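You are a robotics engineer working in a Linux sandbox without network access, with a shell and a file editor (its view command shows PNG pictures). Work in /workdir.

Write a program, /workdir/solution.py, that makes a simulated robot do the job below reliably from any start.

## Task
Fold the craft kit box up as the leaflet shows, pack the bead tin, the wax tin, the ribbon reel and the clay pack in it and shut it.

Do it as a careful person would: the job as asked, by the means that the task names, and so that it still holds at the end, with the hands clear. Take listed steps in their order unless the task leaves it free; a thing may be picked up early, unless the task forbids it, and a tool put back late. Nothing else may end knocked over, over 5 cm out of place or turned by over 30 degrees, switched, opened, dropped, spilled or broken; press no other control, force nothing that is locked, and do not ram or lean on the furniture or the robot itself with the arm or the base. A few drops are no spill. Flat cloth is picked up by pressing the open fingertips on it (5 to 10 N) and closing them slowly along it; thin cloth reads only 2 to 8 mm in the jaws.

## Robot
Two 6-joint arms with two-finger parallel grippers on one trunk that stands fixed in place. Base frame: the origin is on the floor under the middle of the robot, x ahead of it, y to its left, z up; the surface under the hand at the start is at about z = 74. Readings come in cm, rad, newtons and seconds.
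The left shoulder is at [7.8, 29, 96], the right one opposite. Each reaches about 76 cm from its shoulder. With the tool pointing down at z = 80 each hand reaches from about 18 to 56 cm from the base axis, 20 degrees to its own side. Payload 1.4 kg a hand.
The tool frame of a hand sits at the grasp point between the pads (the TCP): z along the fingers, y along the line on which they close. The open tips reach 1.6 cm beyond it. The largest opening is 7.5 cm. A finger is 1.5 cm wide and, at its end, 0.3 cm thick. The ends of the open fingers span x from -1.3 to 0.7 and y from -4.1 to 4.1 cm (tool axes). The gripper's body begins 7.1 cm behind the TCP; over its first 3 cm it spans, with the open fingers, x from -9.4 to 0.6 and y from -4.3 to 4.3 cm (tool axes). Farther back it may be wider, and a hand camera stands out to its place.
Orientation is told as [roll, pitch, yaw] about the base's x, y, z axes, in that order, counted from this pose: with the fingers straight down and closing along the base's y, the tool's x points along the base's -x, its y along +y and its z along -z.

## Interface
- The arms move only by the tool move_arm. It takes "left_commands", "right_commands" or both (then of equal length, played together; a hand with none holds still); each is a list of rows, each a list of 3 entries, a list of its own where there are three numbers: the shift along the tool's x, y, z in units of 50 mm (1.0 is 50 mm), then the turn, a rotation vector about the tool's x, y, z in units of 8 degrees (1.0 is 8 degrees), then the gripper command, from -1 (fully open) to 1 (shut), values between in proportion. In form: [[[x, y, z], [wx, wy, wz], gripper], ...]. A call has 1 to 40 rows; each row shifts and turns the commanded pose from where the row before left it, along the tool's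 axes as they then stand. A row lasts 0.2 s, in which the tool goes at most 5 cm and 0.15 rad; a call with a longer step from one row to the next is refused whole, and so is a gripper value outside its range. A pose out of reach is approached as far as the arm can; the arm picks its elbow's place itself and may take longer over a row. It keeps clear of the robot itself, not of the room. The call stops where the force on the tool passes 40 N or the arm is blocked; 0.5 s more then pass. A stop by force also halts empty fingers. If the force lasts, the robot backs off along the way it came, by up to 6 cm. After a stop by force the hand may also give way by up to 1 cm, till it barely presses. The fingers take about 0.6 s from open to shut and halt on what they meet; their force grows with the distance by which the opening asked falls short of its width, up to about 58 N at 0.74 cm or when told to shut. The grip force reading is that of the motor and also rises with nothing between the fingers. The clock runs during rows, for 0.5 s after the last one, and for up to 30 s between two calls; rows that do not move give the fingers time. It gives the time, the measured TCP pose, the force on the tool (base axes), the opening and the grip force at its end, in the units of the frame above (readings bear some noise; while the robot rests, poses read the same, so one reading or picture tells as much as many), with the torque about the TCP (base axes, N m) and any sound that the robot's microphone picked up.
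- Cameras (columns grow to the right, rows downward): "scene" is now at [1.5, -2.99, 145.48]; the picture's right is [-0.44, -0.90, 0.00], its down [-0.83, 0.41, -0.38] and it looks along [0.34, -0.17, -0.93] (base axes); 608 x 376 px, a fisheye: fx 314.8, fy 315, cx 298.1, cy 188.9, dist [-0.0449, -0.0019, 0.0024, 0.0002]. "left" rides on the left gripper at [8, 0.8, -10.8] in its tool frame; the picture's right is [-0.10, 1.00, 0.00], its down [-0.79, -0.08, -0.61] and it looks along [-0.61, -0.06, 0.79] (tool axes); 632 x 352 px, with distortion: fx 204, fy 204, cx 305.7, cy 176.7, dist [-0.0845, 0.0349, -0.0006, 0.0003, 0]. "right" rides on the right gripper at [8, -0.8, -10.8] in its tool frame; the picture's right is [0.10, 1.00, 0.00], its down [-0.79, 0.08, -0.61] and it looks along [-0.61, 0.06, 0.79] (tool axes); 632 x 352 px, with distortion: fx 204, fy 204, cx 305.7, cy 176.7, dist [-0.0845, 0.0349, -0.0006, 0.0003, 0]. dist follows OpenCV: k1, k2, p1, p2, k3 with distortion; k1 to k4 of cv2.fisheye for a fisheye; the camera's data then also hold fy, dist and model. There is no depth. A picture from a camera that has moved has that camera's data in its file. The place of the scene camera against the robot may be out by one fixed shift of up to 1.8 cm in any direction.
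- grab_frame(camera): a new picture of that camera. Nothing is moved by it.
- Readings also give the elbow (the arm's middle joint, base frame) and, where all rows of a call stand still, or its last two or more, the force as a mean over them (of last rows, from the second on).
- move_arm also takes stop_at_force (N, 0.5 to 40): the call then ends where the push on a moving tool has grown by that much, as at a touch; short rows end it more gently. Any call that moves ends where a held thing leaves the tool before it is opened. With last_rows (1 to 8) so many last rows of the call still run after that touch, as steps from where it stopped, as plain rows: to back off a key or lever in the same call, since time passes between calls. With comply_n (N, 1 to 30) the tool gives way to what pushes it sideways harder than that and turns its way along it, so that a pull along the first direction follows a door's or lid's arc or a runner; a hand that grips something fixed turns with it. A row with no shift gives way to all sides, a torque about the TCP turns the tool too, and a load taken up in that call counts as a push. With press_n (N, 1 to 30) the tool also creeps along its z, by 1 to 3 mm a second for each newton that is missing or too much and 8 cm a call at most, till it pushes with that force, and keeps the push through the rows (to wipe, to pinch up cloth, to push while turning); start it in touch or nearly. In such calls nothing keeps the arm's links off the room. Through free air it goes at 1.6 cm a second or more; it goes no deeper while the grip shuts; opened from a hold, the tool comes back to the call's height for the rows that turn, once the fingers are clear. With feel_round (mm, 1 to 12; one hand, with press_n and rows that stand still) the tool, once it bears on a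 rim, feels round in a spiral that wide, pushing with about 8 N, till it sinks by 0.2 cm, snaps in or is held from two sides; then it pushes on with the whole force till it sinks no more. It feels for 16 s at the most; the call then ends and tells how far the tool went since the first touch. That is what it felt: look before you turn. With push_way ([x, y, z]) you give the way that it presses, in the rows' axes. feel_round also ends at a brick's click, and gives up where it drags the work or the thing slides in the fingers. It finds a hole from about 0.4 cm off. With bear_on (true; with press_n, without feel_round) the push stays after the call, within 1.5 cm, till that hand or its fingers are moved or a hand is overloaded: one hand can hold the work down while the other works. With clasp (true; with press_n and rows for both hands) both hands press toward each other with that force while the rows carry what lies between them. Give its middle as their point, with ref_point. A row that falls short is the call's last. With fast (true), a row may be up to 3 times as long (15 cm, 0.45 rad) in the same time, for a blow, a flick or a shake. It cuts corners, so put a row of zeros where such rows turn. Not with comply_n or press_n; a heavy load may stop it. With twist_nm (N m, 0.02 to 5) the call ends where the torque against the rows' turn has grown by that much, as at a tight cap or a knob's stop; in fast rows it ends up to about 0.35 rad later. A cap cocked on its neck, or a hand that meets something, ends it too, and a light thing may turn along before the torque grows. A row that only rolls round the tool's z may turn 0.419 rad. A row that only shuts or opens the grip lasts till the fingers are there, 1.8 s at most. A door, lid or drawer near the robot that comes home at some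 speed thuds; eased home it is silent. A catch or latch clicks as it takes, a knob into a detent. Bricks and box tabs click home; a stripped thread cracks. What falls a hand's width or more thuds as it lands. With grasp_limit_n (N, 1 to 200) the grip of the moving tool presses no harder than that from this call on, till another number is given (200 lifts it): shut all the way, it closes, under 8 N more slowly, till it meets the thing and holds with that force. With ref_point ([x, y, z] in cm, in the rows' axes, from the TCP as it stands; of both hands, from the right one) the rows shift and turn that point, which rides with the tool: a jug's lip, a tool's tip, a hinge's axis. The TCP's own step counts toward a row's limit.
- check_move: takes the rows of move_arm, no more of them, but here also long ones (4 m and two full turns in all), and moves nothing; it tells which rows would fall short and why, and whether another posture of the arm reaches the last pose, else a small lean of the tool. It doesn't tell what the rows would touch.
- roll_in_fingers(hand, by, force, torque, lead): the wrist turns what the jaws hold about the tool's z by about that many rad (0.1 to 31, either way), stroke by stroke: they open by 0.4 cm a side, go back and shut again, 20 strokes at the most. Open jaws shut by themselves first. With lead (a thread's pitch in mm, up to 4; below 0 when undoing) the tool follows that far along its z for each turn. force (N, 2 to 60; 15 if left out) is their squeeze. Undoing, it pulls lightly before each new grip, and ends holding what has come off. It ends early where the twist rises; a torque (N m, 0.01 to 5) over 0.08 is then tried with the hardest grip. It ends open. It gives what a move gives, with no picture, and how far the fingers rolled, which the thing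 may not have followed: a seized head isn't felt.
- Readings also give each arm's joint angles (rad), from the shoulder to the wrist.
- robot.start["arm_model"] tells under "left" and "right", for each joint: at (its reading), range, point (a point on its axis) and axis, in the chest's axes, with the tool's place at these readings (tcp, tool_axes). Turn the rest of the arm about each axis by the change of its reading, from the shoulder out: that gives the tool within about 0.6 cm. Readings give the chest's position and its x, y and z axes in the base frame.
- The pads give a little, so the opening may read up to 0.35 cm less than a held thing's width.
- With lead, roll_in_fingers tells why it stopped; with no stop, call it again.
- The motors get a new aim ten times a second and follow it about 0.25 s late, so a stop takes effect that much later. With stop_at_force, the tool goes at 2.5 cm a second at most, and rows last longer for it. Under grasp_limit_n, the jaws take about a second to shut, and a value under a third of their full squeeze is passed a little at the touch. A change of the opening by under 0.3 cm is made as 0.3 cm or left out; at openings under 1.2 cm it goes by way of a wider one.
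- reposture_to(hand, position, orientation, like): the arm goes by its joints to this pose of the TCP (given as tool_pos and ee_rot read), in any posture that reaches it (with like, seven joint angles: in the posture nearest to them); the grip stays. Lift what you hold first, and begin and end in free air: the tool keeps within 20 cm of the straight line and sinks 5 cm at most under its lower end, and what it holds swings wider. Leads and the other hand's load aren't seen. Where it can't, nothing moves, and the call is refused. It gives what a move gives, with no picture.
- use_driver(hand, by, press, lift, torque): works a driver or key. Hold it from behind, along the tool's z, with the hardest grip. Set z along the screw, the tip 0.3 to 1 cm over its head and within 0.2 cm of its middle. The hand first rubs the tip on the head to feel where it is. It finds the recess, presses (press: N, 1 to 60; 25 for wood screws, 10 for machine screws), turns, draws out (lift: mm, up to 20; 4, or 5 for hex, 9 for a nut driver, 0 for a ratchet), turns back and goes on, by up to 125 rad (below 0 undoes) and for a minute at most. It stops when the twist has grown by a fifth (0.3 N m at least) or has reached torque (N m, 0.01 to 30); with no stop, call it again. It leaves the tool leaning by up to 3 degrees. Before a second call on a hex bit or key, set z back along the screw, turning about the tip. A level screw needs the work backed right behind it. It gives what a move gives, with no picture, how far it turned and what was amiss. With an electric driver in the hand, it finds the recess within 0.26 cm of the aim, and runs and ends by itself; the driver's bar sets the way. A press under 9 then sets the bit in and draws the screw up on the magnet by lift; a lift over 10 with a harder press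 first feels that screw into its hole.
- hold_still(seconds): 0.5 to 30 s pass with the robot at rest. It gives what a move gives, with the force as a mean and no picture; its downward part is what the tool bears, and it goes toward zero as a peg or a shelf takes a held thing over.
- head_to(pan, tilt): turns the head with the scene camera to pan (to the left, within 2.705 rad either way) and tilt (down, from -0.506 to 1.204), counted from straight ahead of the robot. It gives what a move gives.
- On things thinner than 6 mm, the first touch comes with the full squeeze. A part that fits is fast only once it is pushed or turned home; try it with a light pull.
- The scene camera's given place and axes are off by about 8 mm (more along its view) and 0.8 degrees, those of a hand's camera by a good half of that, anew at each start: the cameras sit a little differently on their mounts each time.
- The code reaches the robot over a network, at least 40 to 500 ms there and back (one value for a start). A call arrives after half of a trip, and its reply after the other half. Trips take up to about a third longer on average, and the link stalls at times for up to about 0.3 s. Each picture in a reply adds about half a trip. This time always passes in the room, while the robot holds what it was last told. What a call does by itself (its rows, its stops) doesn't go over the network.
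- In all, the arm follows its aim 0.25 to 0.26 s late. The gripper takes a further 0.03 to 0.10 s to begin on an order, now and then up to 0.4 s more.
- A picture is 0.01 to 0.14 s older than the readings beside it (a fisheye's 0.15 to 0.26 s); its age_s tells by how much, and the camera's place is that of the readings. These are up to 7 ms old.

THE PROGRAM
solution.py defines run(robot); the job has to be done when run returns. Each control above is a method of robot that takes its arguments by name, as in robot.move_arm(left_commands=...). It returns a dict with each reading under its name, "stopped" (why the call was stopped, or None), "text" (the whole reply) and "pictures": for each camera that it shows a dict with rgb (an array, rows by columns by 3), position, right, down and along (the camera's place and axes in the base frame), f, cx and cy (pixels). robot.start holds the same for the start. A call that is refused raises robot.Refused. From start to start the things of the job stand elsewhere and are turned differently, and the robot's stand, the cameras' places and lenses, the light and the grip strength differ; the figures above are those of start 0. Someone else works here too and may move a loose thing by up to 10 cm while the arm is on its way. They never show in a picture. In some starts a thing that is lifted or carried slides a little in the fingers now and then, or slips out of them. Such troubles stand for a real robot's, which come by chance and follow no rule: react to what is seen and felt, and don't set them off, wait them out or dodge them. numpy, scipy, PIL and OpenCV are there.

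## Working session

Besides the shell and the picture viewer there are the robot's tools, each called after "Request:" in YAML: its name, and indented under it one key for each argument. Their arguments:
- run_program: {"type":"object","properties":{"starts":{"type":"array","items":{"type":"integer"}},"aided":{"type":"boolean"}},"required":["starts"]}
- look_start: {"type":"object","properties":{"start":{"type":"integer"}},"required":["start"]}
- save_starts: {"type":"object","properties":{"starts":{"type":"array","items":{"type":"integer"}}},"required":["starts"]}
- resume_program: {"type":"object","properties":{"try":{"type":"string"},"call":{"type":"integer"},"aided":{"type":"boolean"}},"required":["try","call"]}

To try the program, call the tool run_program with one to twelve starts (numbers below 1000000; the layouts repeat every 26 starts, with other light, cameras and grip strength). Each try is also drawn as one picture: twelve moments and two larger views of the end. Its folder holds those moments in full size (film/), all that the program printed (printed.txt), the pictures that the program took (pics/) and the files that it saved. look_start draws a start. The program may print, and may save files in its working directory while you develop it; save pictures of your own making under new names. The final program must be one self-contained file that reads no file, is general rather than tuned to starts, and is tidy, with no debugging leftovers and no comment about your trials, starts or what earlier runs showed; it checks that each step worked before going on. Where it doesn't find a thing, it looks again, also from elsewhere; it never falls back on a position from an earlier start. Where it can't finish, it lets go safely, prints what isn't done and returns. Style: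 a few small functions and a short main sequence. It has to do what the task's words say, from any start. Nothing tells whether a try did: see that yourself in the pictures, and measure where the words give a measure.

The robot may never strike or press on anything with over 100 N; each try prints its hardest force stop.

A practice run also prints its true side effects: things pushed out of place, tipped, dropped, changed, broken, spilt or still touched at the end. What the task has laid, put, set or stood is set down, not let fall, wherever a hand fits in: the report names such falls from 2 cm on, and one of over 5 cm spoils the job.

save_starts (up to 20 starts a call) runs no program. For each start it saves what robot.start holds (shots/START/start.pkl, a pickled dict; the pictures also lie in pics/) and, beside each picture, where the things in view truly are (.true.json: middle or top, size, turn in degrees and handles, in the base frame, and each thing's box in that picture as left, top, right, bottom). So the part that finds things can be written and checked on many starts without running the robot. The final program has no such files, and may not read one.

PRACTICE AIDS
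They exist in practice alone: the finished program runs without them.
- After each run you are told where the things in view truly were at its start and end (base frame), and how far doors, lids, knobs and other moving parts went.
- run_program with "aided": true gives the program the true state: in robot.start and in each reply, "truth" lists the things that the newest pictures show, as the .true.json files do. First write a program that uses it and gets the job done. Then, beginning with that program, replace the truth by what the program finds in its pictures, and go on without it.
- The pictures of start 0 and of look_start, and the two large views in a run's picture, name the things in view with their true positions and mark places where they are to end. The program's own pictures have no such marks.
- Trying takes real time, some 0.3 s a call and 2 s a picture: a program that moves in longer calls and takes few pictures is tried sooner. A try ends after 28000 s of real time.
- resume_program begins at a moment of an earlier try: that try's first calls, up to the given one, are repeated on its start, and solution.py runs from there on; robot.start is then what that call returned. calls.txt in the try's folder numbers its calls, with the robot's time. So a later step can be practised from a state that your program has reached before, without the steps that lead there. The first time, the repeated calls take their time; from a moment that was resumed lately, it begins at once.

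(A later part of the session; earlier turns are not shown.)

```bash
cd /workdir
for s in 9 11; do echo "### $s"; sed -n '/== ears/,$p' runs/059_start$s/log.txt | grep -v "   look" | cut -c1-170; done; for s in 1 4 6 7 8 10 12 13 14 23; do echo "### $s";  sed -n '/== ears/,/== front/p' runs/059_start$s/log.txt | grep -v "   look\|slide\|== ears" | cut -c1-150; done
```

```text
### 9
== ears c232 t495 real 579
   slide l2 52,15,-20 49,12,10 49,12,10
   plans l2:(1,87,[18]) r6:(1,-3,30,30)
 raised c259 #60 48.9,12.7,9.9 86,6,-1 [48.1 13.9 y11] LS91 RS82
 lock c290 t590 #61 [48.3 13.0 y11] LS80
   plans l2:(1,87,[18]) r4:(1,-3,20,30)
 raised c309 #65 48.6,12.3,9.1 81,3,3 [47.7 13.7 y11] LS91
 lock c340 t668 #66 [47.9 12.7 y11] LS80
   plans l2:(1,87,[18]) r4:(1,-3,20,30)
 raised c359 #70 47.8,12.0,7.9 84,5,1 [47.2 13.2 y9] LS91
 lock c390 t743 #71 [47.4 12.2 y10] LS80
   plans l2:(1,87,[18]) r9:(1,-3,20,20)
 raised c409 #75 48.7,11.3,9.4 71,7,5 [48.2 12.6 y11] F70 T7 I6 LS90 lfe89
   STOP 424 stopped in row 5 (right hand): the held thing left the tool; the commanded pose is now the measured one
   HALTED c424 stopped in row 5 (ri
   plans l3:(1,87,[18]) r4:(1,-3,20,30)
 raised c451 #80 50.0,12.9,10.4 78,51,42 [49.6 14.3 y12] F77 T63 I29 rfe89
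   STOP 460 stopped in row 4 (right hand): the arm was blocked; the commanded pose is now the measured one
   HALTED c460 stopped in row 4 (ri
   plans l6:(1,87,[18]) r6:(1,-3,30,30)
 raised c487 #85 50.5,14.2,9.5 72,61,34 [50.6 15.7 y12] F66 T65 I31 LS92 rfe86
   HALTED c488 a hand has strayed
   slide l0 51,14,10 46,12,10 46,12,10
   plans l2:(1,87,[18]) r4:(1,-3,20,30)
 raised c523 #92 48.5,13.3,13.3 68,55,41 [48.2 14.7 y15] T69 I28
   STOP 532 stopped in row 4 (right hand): the arm was blocked; the commanded pose is now the measured one
   HALTED c532 stopped in row 4 (ri
   plans l2:(1,87,[18]) r6:(1,-3,30,30)
 raised c559 #97 49.3,14.5,12.4 61,67,42 [49.7 16.1 y15] F42 T76 I38 rfe89
   STOP 568 stopped in row 4 (right hand): the arm was blocked; the commanded pose is now the measured one
   HALTED c568 stopped in row 4 (ri
FAILED the front wall is not locked
last [51.1 16.5 y16] F24 T57 I31 LS80 lfe86 rfe86
end real 1245
### 11
== ears c224 t480 real 570
   slide l0 49,18,10 49,18,0 49,18,0
   plans l8:(1,87,[18]) r9:(1,-3,30,30)
 raised c251 #58 50.3,17.9,2.8 70,4,-0 [50.3 18.2 y3] F69 T7 I6 LS88 lfe88 RS80 rfe85
   STOP 266 stopped in row 5 (right hand): the held thing left the tool; the commanded pose is now the measured one
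   HALTED c266 stopped in row 5 (ri
   slide l0 51,18,2 46,12,22 46,12,23
   plans l2:(1,87,[18]) r4:(1,-3,20,30)
 raised c301 #66 49.0,13.8,28.3 90,56,50 [49.1 14.2 y28] F25 T75 I28 LS90 lfe84 rfe82
   HALTED c302 a hand has strayed
   slide l0 49,14,28 46,12,18 47,12,19
   plans l2:(1,87,[18]) r4:(1,-3,20,30)
 raised c337 #73 48.8,12.0,22.8 88,51,51 [50.1 12.7 y23] F44 T71 I36 LS88
   HALTED c338 a hand has strayed
   slide l0 51,13,24 46,12,14 46,12,15
   plans l2:(1,87,[18]) r4:(1,-3,20,30)
 raised c373 #80 47.1,12.1,15.1 85,57,47 [46.9 12.4 y15] F26 T67
 lock c396 t779 #81 [46.9 12.4 y15] F13 T46 I29 LS80 RS77 rfe58
   plans l2:(1,87,[18]) r4:(1,-3,20,30)
 raised c415 #85 46.8,12.3,14.2 54,18,-1 [47.1 12.7 y14] F20 I31 LS89 RS80
 lock c447 t854 #86 [47.1 12.7 y14] F13 I28 LS80 RS75 rfe55
   plans l2:(1,87,[18]) r4:(1,-3,20,30)
 raised c466 #90 47.0,12.5,11.7 54,20,-0 [47.2 12.9 y12] F20 I31 LS89 lfe82 RS79 rfe57
 lock c497 t930 #91 [47.2 12.9 y12] F13 I28 LS80 RS71 rfe55
   plans l2:(1,87,[18]) r9:(1,-3,20,20)
 raised c517 #96 47.7,13.2,9.3 79,11,12 [47.3 13.5 y9] F17 T50 LS89 RS81 rfe57
 lock c547 t1006 #97 [47.3 13.5 y9] F13 LS80 RS78 rfe56
   plans l2:(1,87,[18]) r4:(1,-3,20,30)
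   HALTED c561 a hand has strayed
FAILED the front wall is not locked
last [47.4 14.1 y7] I35 RS81 rfe64
end real 1248
### 1
   plans l7:(-1,87,[18]) r2:(-1,0,-20,30)
 raised c276 #63 34.4,0.9,106.5 65,5,2 [34.9 0.6 y108] F73 T6 I5 B3 LS79 RS89
 lock c296 t623 #64 [35.0 0.4 y108] F90 T76 I103 LS88 rfe90
   TEXT 300 heard: click, click
 seat_tabs c303 t639 #66 [35.0 0.5 y108] T90 I90
== front c303 t639 real 734
### 4
   plans l2:(1,87,[18]) r13:(1,-3,30,30)
 raised c252 #58 50.1,18.0,11.2 69,7,3 [50.1 18.9 y13] F66 T7 I6 LS89 lfe88 RS80 rfe84
 lock c277 t675 #59 [49.8 18.8 y11] F90 T75 I104 lfe90 RS88 rfe90
   TEXT 281 heard: click, click
 seat_tabs c284 t691 #61 [49.8 18.8 y11] T85 I94
== front c284 t691 real 786
### 6
   plans l5:(-1,87,[18]) r2:(-1,0,-20,30)
 raised c259 #60 34.0,10.0,114.7 66,4,-2 [34.0 10.0 y115] F76 T6 I4 B2 LS79 RS88
 lock c283 t620 #61 [34.0 9.9 y115] F90 T76 I103 LS88 lfe90
   TEXT 287 heard: click, click
 seat_tabs c290 t635 #63 [34.0 9.9 y115] T89 I90
== front c290 t635 real 756
### 7
   plans l1:(1,87,[18]) r4:(1,-3,20,30)
 raised c300 #68 46.1,7.4,40.0 86,3,-2 [46.7 6.5 y43] F67 T7 I6 LS89 lfe88 lw2 RS83
   STOP 317 stopped in row 5 (right hand): the held thing left the tool; the commanded pose is now the measured one
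   HALTED c317 stopped in row 5 (ri
   plans l1:(1,87,[18]) r4:(1,-3,20,30)
 raised c352 #75 40.2,7.1,43.1 80,54,37 [39.7 6.9 y43] F82 T56 I35 LS92 rfe88
 lock c374 t902 #76 [40.1 6.7 y44] F90 T80 I100 lfe90 RS89 rfe90
   TEXT 378 heard: click, click
 seat_tabs c381 t925 #78 [40.1 6.8 y44] T90 I89 LS90
== front c381 t925 real 1015
### 8
   plans l1:(1,87,[18]) r4:(1,-3,20,30)
 raised c289 #68 47.4,7.1,39.5 66,9,5 [47.7 7.5 y40] F66 T7 I6 LS89
   STOP 303 stopped in row 5 (right hand): the held thing left the tool; the commanded pose is now the measured one
   HALTED c303 stopped in row 5 (ri
   plans l1:(1,87,[18]) r5:(1,0,30,30)
 raised c330 #73 48.3,8.1,38.4 78,43,49 [48.6 8.1 y40 t3] F82 T53 I33 B-3 LS92 rfe94
 lock c352 t800 #74 [48.7 7.9 y40] F90 T78 I101 B0 LS89 RS89 rfe90
   TEXT 356 heard: click, click
 seat_tabs c359 t821 #76 [48.7 7.9 y40] T90 I89
== front c359 t821 real 953
### 10
   plans l2:(1,87,[18]) r14:(1,-3,30,30)
 raised c286 #68 50.7,17.8,12.0 67,9,6 [50.5 17.9 y12] F70 T6 I5 LS89 lfe88 RS81
   STOP 306 stopped in row 9 (right hand): the arm was blocked; the commanded pose is now the measured one
   HALTED c306 stopped in row 9 (ri
   STOP 311 stopped in row 2 (right hand): the force on the tool passed its limit at 40 N (the readings are from after the stop); th
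   TEXT 317 heard: click, click
 seat_tabs c320 t670 #71 [47.3 15.5 y12] F90 T81 I98 lfe90 RS89
== front c320 t670 real 783
### 12
   plans r2:(-1,87,[18]) l22:(1,0,-20,20)
 raised c293 #67 40.9,8.0,-44.3 71,7,2 [42.0 8.3 y-44] F67 T8 I6 LS79 lfe84 RS89 rfe88
   STOP 307 stopped in row 5 (left hand): the held thing left the tool; the commanded pose is now the measured one
   HALTED c307 stopped in row 5 (le
   plans l5:(1,87,[18]) r12:(1,0,30,30)
 raised c342 #74 46.9,3.1,7.0 75,45,41 [47.4 3.4 y8] F84 T51 I33 LS92 lfe90 RS80 rfe95
 lock c361 t732 #75 [47.6 3.3 y7] F90 T77 I102 LS90 RS89 rfe90
   TEXT 365 heard: click, click
 seat_tabs c368 t745 #77 [47.6 3.3 y7] T87 I92
== front c368 t745 real 887
### 13
   plans l2:(1,87,[18]) r12:(-1,-3,20,30)
 raised c252 #58 47.1,4.0,21.3 63,10,5 [47.1 3.1 y21] F63 T8 I7 LS89 lfe87 RS79
   STOP 268 stopped in row 5 (right hand): the held thing left the tool; the commanded pose is now the measured one
   HALTED c268 stopped in row 5 (ri
   STOP 269 stopped (right hand): the held thing left the tool; the commanded pose is now the measured one
   plans l3:(1,87,[18]) r4:(1,-3,20,30)
 raised c295 #63 48.0,5.1,20.6 80,52,34 [47.8 4.0 y21] F82 T50 I35 LS92 lfe89 rfe94
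 lock c314 t623 #64 [48.1 3.6 y21] F90 T78 I101 LS89 RS89 rfe90
   TEXT 318 heard: click, click
 seat_tabs c321 t637 #66 [48.1 3.6 y21] T87 I92
== front c321 t637 real 757
### 14
   plans l6:(-1,87,[18]) r2:(-1,0,-20,30)
 raised c286 #65 38.1,-2.3,106.7 67,6,0 [38.4 -2.5 y108] F69 T6 I5 B3 LS79 RS90
 lock c308 t785 #66 [38.5 -2.6 y108] F90 T77 I102 LS89 lfe90 rfe90
   TEXT 313 heard: click, click
 seat_tabs c316 t807 #69 [38.5 -2.6 y108] T89 I90
== front c316 t807 real 910
### 23
   plans l2:(1,87,[18]) r4:(1,-3,20,30)
 raised c281 #64 50.6,9.2,19.2 64,9,5 [52.0 9.7 y19] F63 T8 I6 LS89 lfe88 RS80
   STOP 297 stopped in row 5 (right hand): the held thing left the tool; the commanded pose is now the measured one
   HALTED c297 stopped in row 5 (ri
   STOP 298 stopped (right hand): the held thing left the tool; the commanded pose is now the measured one
   plans l5:(1,87,[18]) r6:(1,-3,30,30)
 raised c324 #69 51.5,10.3,18.2 79,42,46 [52.9 10.5 y19] F83 T51 I36 LS92 rfe96
 lock c347 t789 #70 [52.8 10.4 y18] F90 T77 I102 LS90 lfe90 RS89 rfe90
   TEXT 351 heard: click, click
 seat_tabs c354 t804 #72 [52.8 10.4 y18] T87 I92
== front c354 t804 real 934
```

```bash
cd /workdir; ls dev; wc -l dev/p*.py; ls runs | tail -20
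```

```text
bak058
devlib.py
last.sh
logs.sh
mall.sh
mk.sh
mock.py
mont.py
old
p1_motion.py
p2_model.py
p3_vision.py
p4_planning.py
p5_1flaps.py
p5_2ears.py
p5_3front.py
p5_4back.py
p5_5pack.py
p5_6shut.py
p6_main.py
reg.py
sub.py
truth.py
vt.py
x1.py
x2.py
x3.py
x4.py
x5.py
  247 dev/p1_motion.py
  150 dev/p2_model.py
  266 dev/p3_vision.py
  389 dev/p4_planning.py
  113 dev/p5_1flaps.py
   82 dev/p5_2ears.py
  146 dev/p5_3front.py
   23 dev/p5_4back.py
  215 dev/p5_5pack.py
  106 dev/p5_6shut.py
   19 dev/p6_main.py
 1756 total
058_start0
058_start1
058_start12
058_start2
058_start3
058_start5
058_start7
058_start8
059_start1
059_start10
059_start11
059_start12
059_start13
059_start14
059_start23
059_start4
059_start6
059_start7
059_start8
059_start9
```

```bash
cd /workdir; cat dev/p1_motion.py dev/p2_model.py
```

```text
"""Folds the craft kit box as its leaflet shows, packs the four supplies in it and shuts it."""
from collections import Counter, namedtuple
from contextlib import suppress
from functools import lru_cache
from itertools import product

import cv2
import numpy as np
from scipy.optimize import least_squares
from scipy.spatial import ConvexHull
from scipy.spatial.transform import Rotation

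TABLE = 74.0
DOWN = np.diag([-1.0, 1.0, -1.0])
TIP = np.array([-0.3, 0.0, 1.6])
WRIST = np.array([-4.4, 0.0, -16.63])
UPPER, FORE, LINK, BEND = 26.4, 25.225, 7.4, 0.2402
LOW = np.array([-2.5, -1.5, 0.45, -1.53, 0.05, -2.05])
HIGH = np.array([2.5, 2.03, 3.0, 1.53, 3.09, 2.05])
STIFFNESS = np.array([80.0, 80, 80, 10, 10, 10])
PLAY = np.radians([0.25, 1.15, 0.95, 0.9, 0.6, 0.9])
LEAD = 11.5
MOUNT = 17.5, 88.0
OPEN = 7.5
Z = np.array([0.0, 0.0, 1.0])

# A point of the tool (off) is to be at a place (at), turned as R, with this opening, pushing with this force.
Way = namedtuple('Way', 'at R off width force')


class Failed(Exception):
    """A step could not be done."""


class Halted(Exception):
    """A move was stopped, or a hand did not get to where it should."""


# ---------------------------------------------------------------- the arms

def vec(*a):
    return np.array(a, float)


def unit(v):
    return v / (np.linalg.norm(v, axis=-1, keepdims=True) + 1e-9)


def turn(axis, degrees):
    """Rotation matrices about x (0), y (1) or z (2)."""
    a = np.radians(degrees)
    i, j = (axis + 1) % 3, (axis + 2) % 3
    R = np.zeros(np.shape(a) + (3, 3))
    R[..., axis, axis] = 1
    R[..., i, i] = R[..., j, j] = np.cos(a)
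    R[..., j, i], R[..., i, j] = np.sin(a), -np.sin(a)
    return R


def apply(R, v):
    return np.einsum('...ij,...j->...i', R, v)


def inverse(side, p, R):
    """Joint angles for TCP poses; side is 1 for the left arm and -1 for the right one."""
    w = p + apply(R, WRIST) - vec(6, 30 * side, 96)
    heading = np.arctan2(w[..., 1], w[..., 0])
    M = turn(2, -np.degrees(heading)) @ R @ DOWN
    pitch = np.arctan2(M[..., 0, 2], M[..., 2, 2])
    r = np.hypot(w[..., 0], w[..., 1]) - 2 + LINK * np.sin(pitch)
    z = w[..., 2] + LINK * np.cos(pitch)
    c = (r * r + z * z - UPPER ** 2 - FORE ** 2) / (2 * UPPER * FORE)
    elbow = np.arccos(np.clip(c, -1, 1))
    q2 = np.arctan2(r, z) - np.arctan2(FORE * np.sin(elbow), UPPER + FORE * np.cos(elbow))
    q3 = elbow + BEND - np.maximum(c - 1, 0)
    return np.stack([-side * heading, q2, q3, np.pi + pitch - q2 - q3,
                     np.pi / 2 - side * np.arcsin(np.clip(M[..., 1, 2], -1, 1)),
                     side * np.arctan2(M[..., 1, 0], M[..., 1, 1])], -1)


def forward(side, q):
    """TCP place and axes, and a point and the axis of each joint."""
    d = np.degrees(q)
    H = turn(2, -side * d[..., 0])
    A = H @ turn(1, d[..., 1])
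    B = A @ turn(1, d[..., 2] - np.degrees(BEND))
    C = H @ turn(1, d[..., 1:4].sum(-1) - 180)
    R = C @ turn(0, side * (d[..., 4] - 90)) @ turn(2, side * d[..., 5]) @ DOWN
    shoulder = vec(6, 30 * side, 96) + 2 * H[..., 0]
    elbow = shoulder + UPPER * A[..., 2]
    knuckle = elbow + FORE * B[..., 2]
    wrist = knuckle - LINK * C[..., 2]
    points = np.stack([shoulder - 2 * H[..., 0], shoulder, elbow, knuckle, wrist, wrist], -2)
    axes = np.stack([-side * H[..., 2], H[..., 1], H[..., 1], H[..., 1], side * C[..., 0], -side * R[..., 2]], -2)
    return wrist - apply(R, WRIST), R, points, axes


def loaded(side, at, R, off, force):
    """Joint angles of a pose, and the angles to aim at so that the soft arm pushes with a force there."""
    q = inverse(side, at - apply(R, off), R)
    _, _, points, axes = forward(side, q)
    torque = np.einsum('...ij,...j->...i', np.cross(axes, (at[..., None, :] - points) / 100), force)
    return q, q + torque / STIFFNESS


def slack(q):
    """How far the joints are from their ends, in rad."""
    return np.minimum(q - LOW, HIGH - q).min(-1)


def between(a, b, step, n=1):
    """Ways from a to b, a row apart."""
    spin = Rotation.from_matrix(a.R.T @ b.R).as_rotvec()
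    span = max(np.linalg.norm(b.at - a.at), np.linalg.norm(spin) * 14, np.linalg.norm(b.force - a.force) / 4)
    n = max(n, int(np.ceil(span / step)))
    mix = lambda x, y, t: x + (y - x) * t
    return [Way(mix(a.at, b.at, t), a.R @ Rotation.from_rotvec(spin * t).as_matrix(), mix(a.off, b.off, t),
                a.width if b.width is None else mix(a.width, b.width, t), mix(a.force, b.force, t)) for t in np.arange(1, n + 1) / n]


class Arm:
    """Turns wanted poses into rows, making up for the softness, the friction and the errors of the joints."""

    def __init__(self, rig, name):
        self.rig, self.name, self.side = rig, name, 1 if name == 'left' else -1
        self.offsets, self.shift = np.zeros(6), np.zeros(3)
        self.home = Way(vec(29, 28 * self.side, TABLE + 24), DOWN, TIP, OPEN, np.zeros(3))
        self.adopt(self.width())

    def read(self, what):
        return np.array(self.rig.reply[f'{self.name}_{what}'], float)

    def width(self):
        return float(self.read('gripper_width'))

    def reading(self):
        return self.read('tool_pos'), Rotation.from_euler('xyz', self.read('ee_rot')).as_matrix() @ DOWN

    def joints(self):
        return inverse(self.side, *self.reading()) + self.offsets

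    def pose(self):
        p, R = forward(self.side, self.joints())[:2]
        return p + self.shift, R

    def point(self, off=TIP):
        p, R = self.pose()
        return p + R @ off

    def miss(self):
        return self.way.at - self.point(self.way.off)

    def balls(self):
        """The arm's balls where it is and where it is aimed."""
        return arm_balls(self.side, np.array([self.joints(), inverse(self.side, *self.aim) + self.offsets]), self.width()) + self.shift

    def solve(self, way):
        return inverse(self.side, way.at - self.shift - way.R @ way.off, way.R)

    def adopt(self, width):
        """Takes the pose that the arm has for the one that is wanted."""
        self.aim, self.q, self.play = self.reading(), self.joints(), np.zeros(6)
        self.way = Way(self.point(), self.pose()[1], TIP, width, np.zeros(3))

    def anchor(self):
        """Makes the commanded pose a known one again."""
        before = self.aim, self.q, self.play, self.way
        self.adopt(self.way.width)
        try:
            self.rig.call('reposture_to', hand=self.name, position=self.read('tool_pos').tolist(), orientation=self.read('ee_rot').tolist())
        except self.rig.robot.Refused:
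            self.aim, self.q, self.play, self.way = before

    def here(self, goal):
        """The present way, told for the same point of the tool as the goal."""
        return self.way._replace(at=self.way.at + self.way.R @ (goal.off - self.way.off), off=goal.off)

    def rows(self, goal, step, n=1):
        rows = []
        for way in between(self.here(goal), goal, step, n):
            q, aim = loaded(self.side, way.at - self.shift, way.R, way.off, way.force)
            aim = q + (aim - q) * LEAD / max(LEAD, np.linalg.norm(np.diff(forward(self.side, np.array([q, aim]))[0], axis=0)))
            self.play = np.clip(self.play + (q - self.q) / 0.008, -1, 1)
            self.q, self.way = q, way
            rows += self.reach(*forward(self.side, np.clip(aim + PLAY * self.play - self.offsets, LOW, HIGH))[:2], way.width)
        return rows

    def reach(self, p, R, width):
        p0, R0 = self.aim
        spin = Rotation.from_matrix(R0.T @ R).as_rotvec()
        n = int(max(np.linalg.norm(p - p0) / 4.9, np.linalg.norm(spin) / 0.147)) + 1
        self.aim = p, R
        return [[((R0 @ Rotation.from_rotvec(spin * i / n).as_matrix()).T @ (p - p0) / n / 5).tolist(),
                 (spin / n / np.radians(8)).tolist(), float(np.clip(1 - 2 * width / OPEN, -1, 1))] for i in range(n)]

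    def go(self, *ways, **options):
        self.rig.play({self: ways}, **options)

    def insist(self, most=12):
        """Pushes harder till the tool is at its place."""
        _, _, points, axes = forward(self.side, self.q)
        J = np.cross(axes, (self.way.at - points) / 100)
        for _ in range(3):
            if np.linalg.norm(self.miss()) > 0.5:
                force = self.way.force + np.linalg.solve(100 * J.T @ (J / STIFFNESS[:, None]) + 0.1 * np.eye(3), self.miss())
                self.go(self.way._replace(force=force * min(1, most / np.linalg.norm(force))))

    def grip(self, width, limit=200, still=1):
        self.go(self.way._replace(width=width), step=9, still=still, grasp_limit_n=limit)


class Rig:
    def __init__(self, robot):
        self.robot, self.reply, self.clicks = robot, robot.start, 0
        self.arms = self.left, self.right = Arm(self, 'left'), Arm(self, 'right')

    def call(self, control, **arguments):
        self.reply = getattr(self.robot, control)(**arguments)
        self.clicks += self.reply['text'].lower().count('click')
        return self.reply

    def other(self, arm):
        return self.right if arm is self.left else self.left

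    def play(self, moves, step=1.0, still=0, **options):
        """Plays the arms' lists of ways side by side, way for way."""
        rows = {arm: [] for arm in moves}
        rest = lambda part, n: [[[0, 0, 0], [0, 0, 0], part[-1][2]]] * n
        for ways in zip(*moves.values()):
            n = max(len(between(arm.here(way), way, step)) for arm, way in zip(moves, ways))
            for arm, way in zip(moves, ways):
                rows[arm] += arm.rows(way, step, n)
            length = max(map(len, rows.values()))
            for part in rows.values():
                part += rest(part, length - len(part))
        for i in range(0, length + still, 40):
            commands = {arm.name + '_commands': (part + rest(part, still))[i:i + 40] for arm, part in rows.items()}
            reply = self.call('move_arm', **commands, **options)
            if reply['stopped'] or 'out of reach' in reply['text']:
                for arm in moves:
                    arm.adopt(arm.way.width)
                raise Halted(reply['stopped'] or 'a pose is out of reach')
        if any(np.linalg.norm(arm.miss()) > 3.5 for arm in moves):
            raise Halted('a hand has strayed')

    def picture(self, camera):
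        return self.robot.grab_frame(camera=camera)['pictures'][camera]


# ---------------------------------------------------------------- the box

CARD = 0.3


def across(points):
    """A panel that is the same on both sides of the blank's middle line."""
    return points + [(u, -v) for u, v in reversed(points)]


# The flat blank: u runs from the front to the lid, v to the left. Each panel: parent, point and axis of its crease, outline.
PANELS = {
    'base': (None, None, None, across([(-7.65, 8.65), (7.65, 8.65)])),
    'front': ('base', (-7.65, 0), (0, 1), across([(-12.45, 8.75), (-7.65, 8.75)])),
    'top': ('front', (-12.45, 0), (0, 1), across([(-13.14, 8.4), (-12.45, 8.4)])),
    'inner': ('top', (-13.14, 0), (0, 1), across([(-17.7, 8.35), (-13.14, 8.35)])),
    'back': ('base', (7.65, 0), (0, -1), across([(7.65, 8.6), (12.45, 8.6)])),
    'lid': ('back', (12.45, 0), (0, -1), across([(12.45, 8.2), (26.75, 8.2)])),
    'tuck': ('lid', (26.75, 0), (0, -1), across([(26.75, 7.5), (30.8, 6.5)])),
}
for s, name in ((1, 'left'), (-1, 'right')):
    for part, parent, point, axis, outline in (
            ('side', 'base', (0, 8.65), (s, 0), [(-7.32, 8.65), (7.32, 8.65), (7.32, 13.45), (-7.32, 13.45)]),
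            ('front ear', name + ' side', (-7.32, 0), (0, 1), [(-7.32, 8.9), (-7.32, 13.35), (-12.2, 13.35), (-13.15, 12.4), (-13.15, 8.9)]),
            ('back ear', name + ' side', (7.32, 0), (0, -1), [(7.32, 8.9), (7.32, 13.35), (11.8, 13.35), (12.7, 12.4), (12.7, 8.9)]),
            ('wing', 'lid', (0, 8.2), (s, 0), [(12.8, 8.2), (14.5, 10.3), (16, 11.5), (17.8, 12.1), (25.1, 12.1), (26.2, 8.2)])):
        PANELS[f'{name} {part}'] = (parent, (point[0], s * point[1]), axis, [(u, s * v) for u, v in outline])


def edge_points():
    """Points along the edges of the flat panels, with the edge's direction and the panel's number."""
    rows = []
    for n, (_, _, _, outline) in enumerate(PANELS.values()):
        corners = np.pad(outline, ((0, 0), (0, 1)))
        for a, b in zip(corners, np.roll(corners, -1, 0)):
            count = max(int(np.linalg.norm(b - a) / 0.55), 1)
            rows += [(*(a + (b - a) * (i + 0.5) / count), *unit(b - a), n) for i in range(count)]
    rows = np.array(rows)
    return rows[:, :3], rows[:, 3:6], rows[:, 6].astype(int)


def lineage(panel):
    return [panel] + lineage(PANELS[panel][0]) if panel else []


SIDES = {1: 'left side', -1: 'right side'}
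WALLS = [panel for panel in PANELS if panel != 'base']
EDGES, SPARSE = edge_points(), 7
MIDDLES = np.array([[*np.mean(outline, 0), 0] for _, _, _, outline in PANELS.values()])
HINGES = np.array([[(*(point or (0, 0)), 0), (*(axis or (0, 0)), 0)] for _, point, axis, _ in PANELS.values()])
MOVED_BY = np.array([[hinge in lineage(panel) for hinge in PANELS] for panel in PANELS])


class Box:
    """Where the box is, how far each crease is folded, and how far its front is tipped up while the lid stays put; in degrees."""

    def __init__(self, x, y, yaw, angles=(), tilt=0.0):
        self.x, self.y, self.yaw, self.tilt = x, y, yaw, tilt
        self.R = turn(2, yaw) @ turn(1, tilt)
        self.origin = vec(x, y, TABLE) + (turn(2, yaw) - self.R) @ vec(7.65, 0, 0)
        self.angles = {**dict.fromkeys(PANELS, 0.0), **dict(angles)}

    def folded(self, tilt=None, **angles):
        return Box(self.x, self.y, self.yaw, {**self.angles, **angles}, self.tilt if tilt is None else tilt)

    def moved(self, x=0.0, y=0.0, yaw=0.0):
        return Box(x, y, yaw, self.angles, self.tilt)

    def changed(self, by):
        return Box(*(getattr(self, k) + by.get(k, 0) for k in ('x', 'y', 'yaw')),
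                   {k: a + by.get(k, 0) for k, a in self.angles.items()}, self.tilt + by.get('tilt', 0))

    def frame(self, panel):
        """Turn and shift that take a panel from the flat blank to its place, in the box's axes."""
        parent, point, axis, _ = PANELS[panel]
        if parent is None:
            return np.eye(3), vec(0, 0, CARD / 2)
        R, t = self.frame(parent)
        fold, point = turn(int(axis[0] == 0), sum(axis) * (self.angles[panel] + self.tilt * (panel == 'back'))), vec(*point, 0)
        return R @ fold, t + R @ (point - fold @ point)

    def on(self, panel, u, v, w=0.0):
        R, t = self.frame(panel)
        return R @ vec(u, v, w) + t

    def world(self, p):
        return self.origin + np.asarray(p) @ self.R.T

    def local(self, p):
        return (p - self.origin) @ self.R

    def frames(self):
        """The turns and shifts of all panels in the base frame."""
        R, t = zip(*map(self.frame, PANELS))
        return self.R @ np.array(R), self.world(t)

    def rim(self):
        """Points along the edges of all panels, in the base frame."""
        R, t = self.frames()
        points, _, panel = (part[::SPARSE] for part in EDGES)
        return apply(R[panel], points) + t[panel]

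    def distance(self, points, panels=PANELS):
        """How far points are from the nearest of these panels."""
        points, least = self.local(points), np.inf
        for panel in panels:
            R, t = self.frame(panel)
            outline = np.pad(PANELS[panel][3], ((0, 0), (0, 1)))
            p = (points - t) @ R
            least = np.minimum(least, np.linalg.norm(p - np.clip(p, outline.min(0), outline.max(0)), axis=-1))
        return least - CARD / 2

    def way(self, at, R, width=None, force=(0, 0, 0), off=TIP):
        """A way given in the box's axes."""
        return Way(self.world(at), self.R @ R @ DOWN, off, width, self.R @ vec(*force))


def finger(width, side):
    """The end of one finger in the tool's frame."""
    return TIP + vec(0, side * width / 2, 0)


# Balls that fill the hand, in the tool's frame: x, y, z, radius, and the way that the ball goes as the jaws open.
HAND = np.array([(x, y, -7, 1.9, 0) for x in (-7.5, -4.4, -1.3) for y in (-2.5, 0, 2.5)]
                + [(-4.4, 0, z, 3.2, 0) for z in (-11, -14, -17)] + [(x, 0, -12, r, 0) for x, r in ((1, 1.6), (4, 1.8), (8.7, 2.9))]
                + [(x, s * r, z, r, s) for s in (-1, 1) for x, z, r in (
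                    (-0.2, 0.9, 0.4), (-0.2, -1, 0.55), (-1.9, -1, 0.55), (-0.5, -3.3, 1), (-3.4, -3.3, 1), (-1, -5, 1.4), (-5.5, -5, 1.4))])
FINGER_BALL = 15
RADII = np.concatenate([HAND[:, 3], (3.7, 4.5, 4.7, 3.7, 3.5, 3.3, 5, 6.3, 5.8, 4.5)])


def hand_balls(p, R, width):
    local = HAND[:, :3] + np.multiply.outer(width, HAND[:, 4:] * (0, 0.5, 0))
    return p[..., None, :] + local @ np.swapaxes(R, -1, -2)


def arm_balls(side, q, width):
    """The middles of the balls that fill the hand and the arm at these joint angles."""
    p, R, joints, axes = forward(side, q)
    shoulder, elbow, knuckle, wrist = (joints[..., i:i + 1, :] for i in (1, 2, 3, 4))
    return np.concatenate([hand_balls(p, R, width), wrist + 6.6 * side * axes[..., 4:5, :], (wrist + knuckle) / 2]
                          + [knuckle + (elbow - knuckle) * t for t in (0, 0.2, 0.4, 0.6, 0.8, 1)]
                          + [elbow + (shoulder - elbow) * t for t in (0.25, 0.5)], -2)


def apart(a, b):
    """The least distance between the balls of two arms."""
    return (np.linalg.norm(a[..., :, None, :] - b[..., None, :, :], axis=-1) - RADII[:, None] - RADII).min()
```

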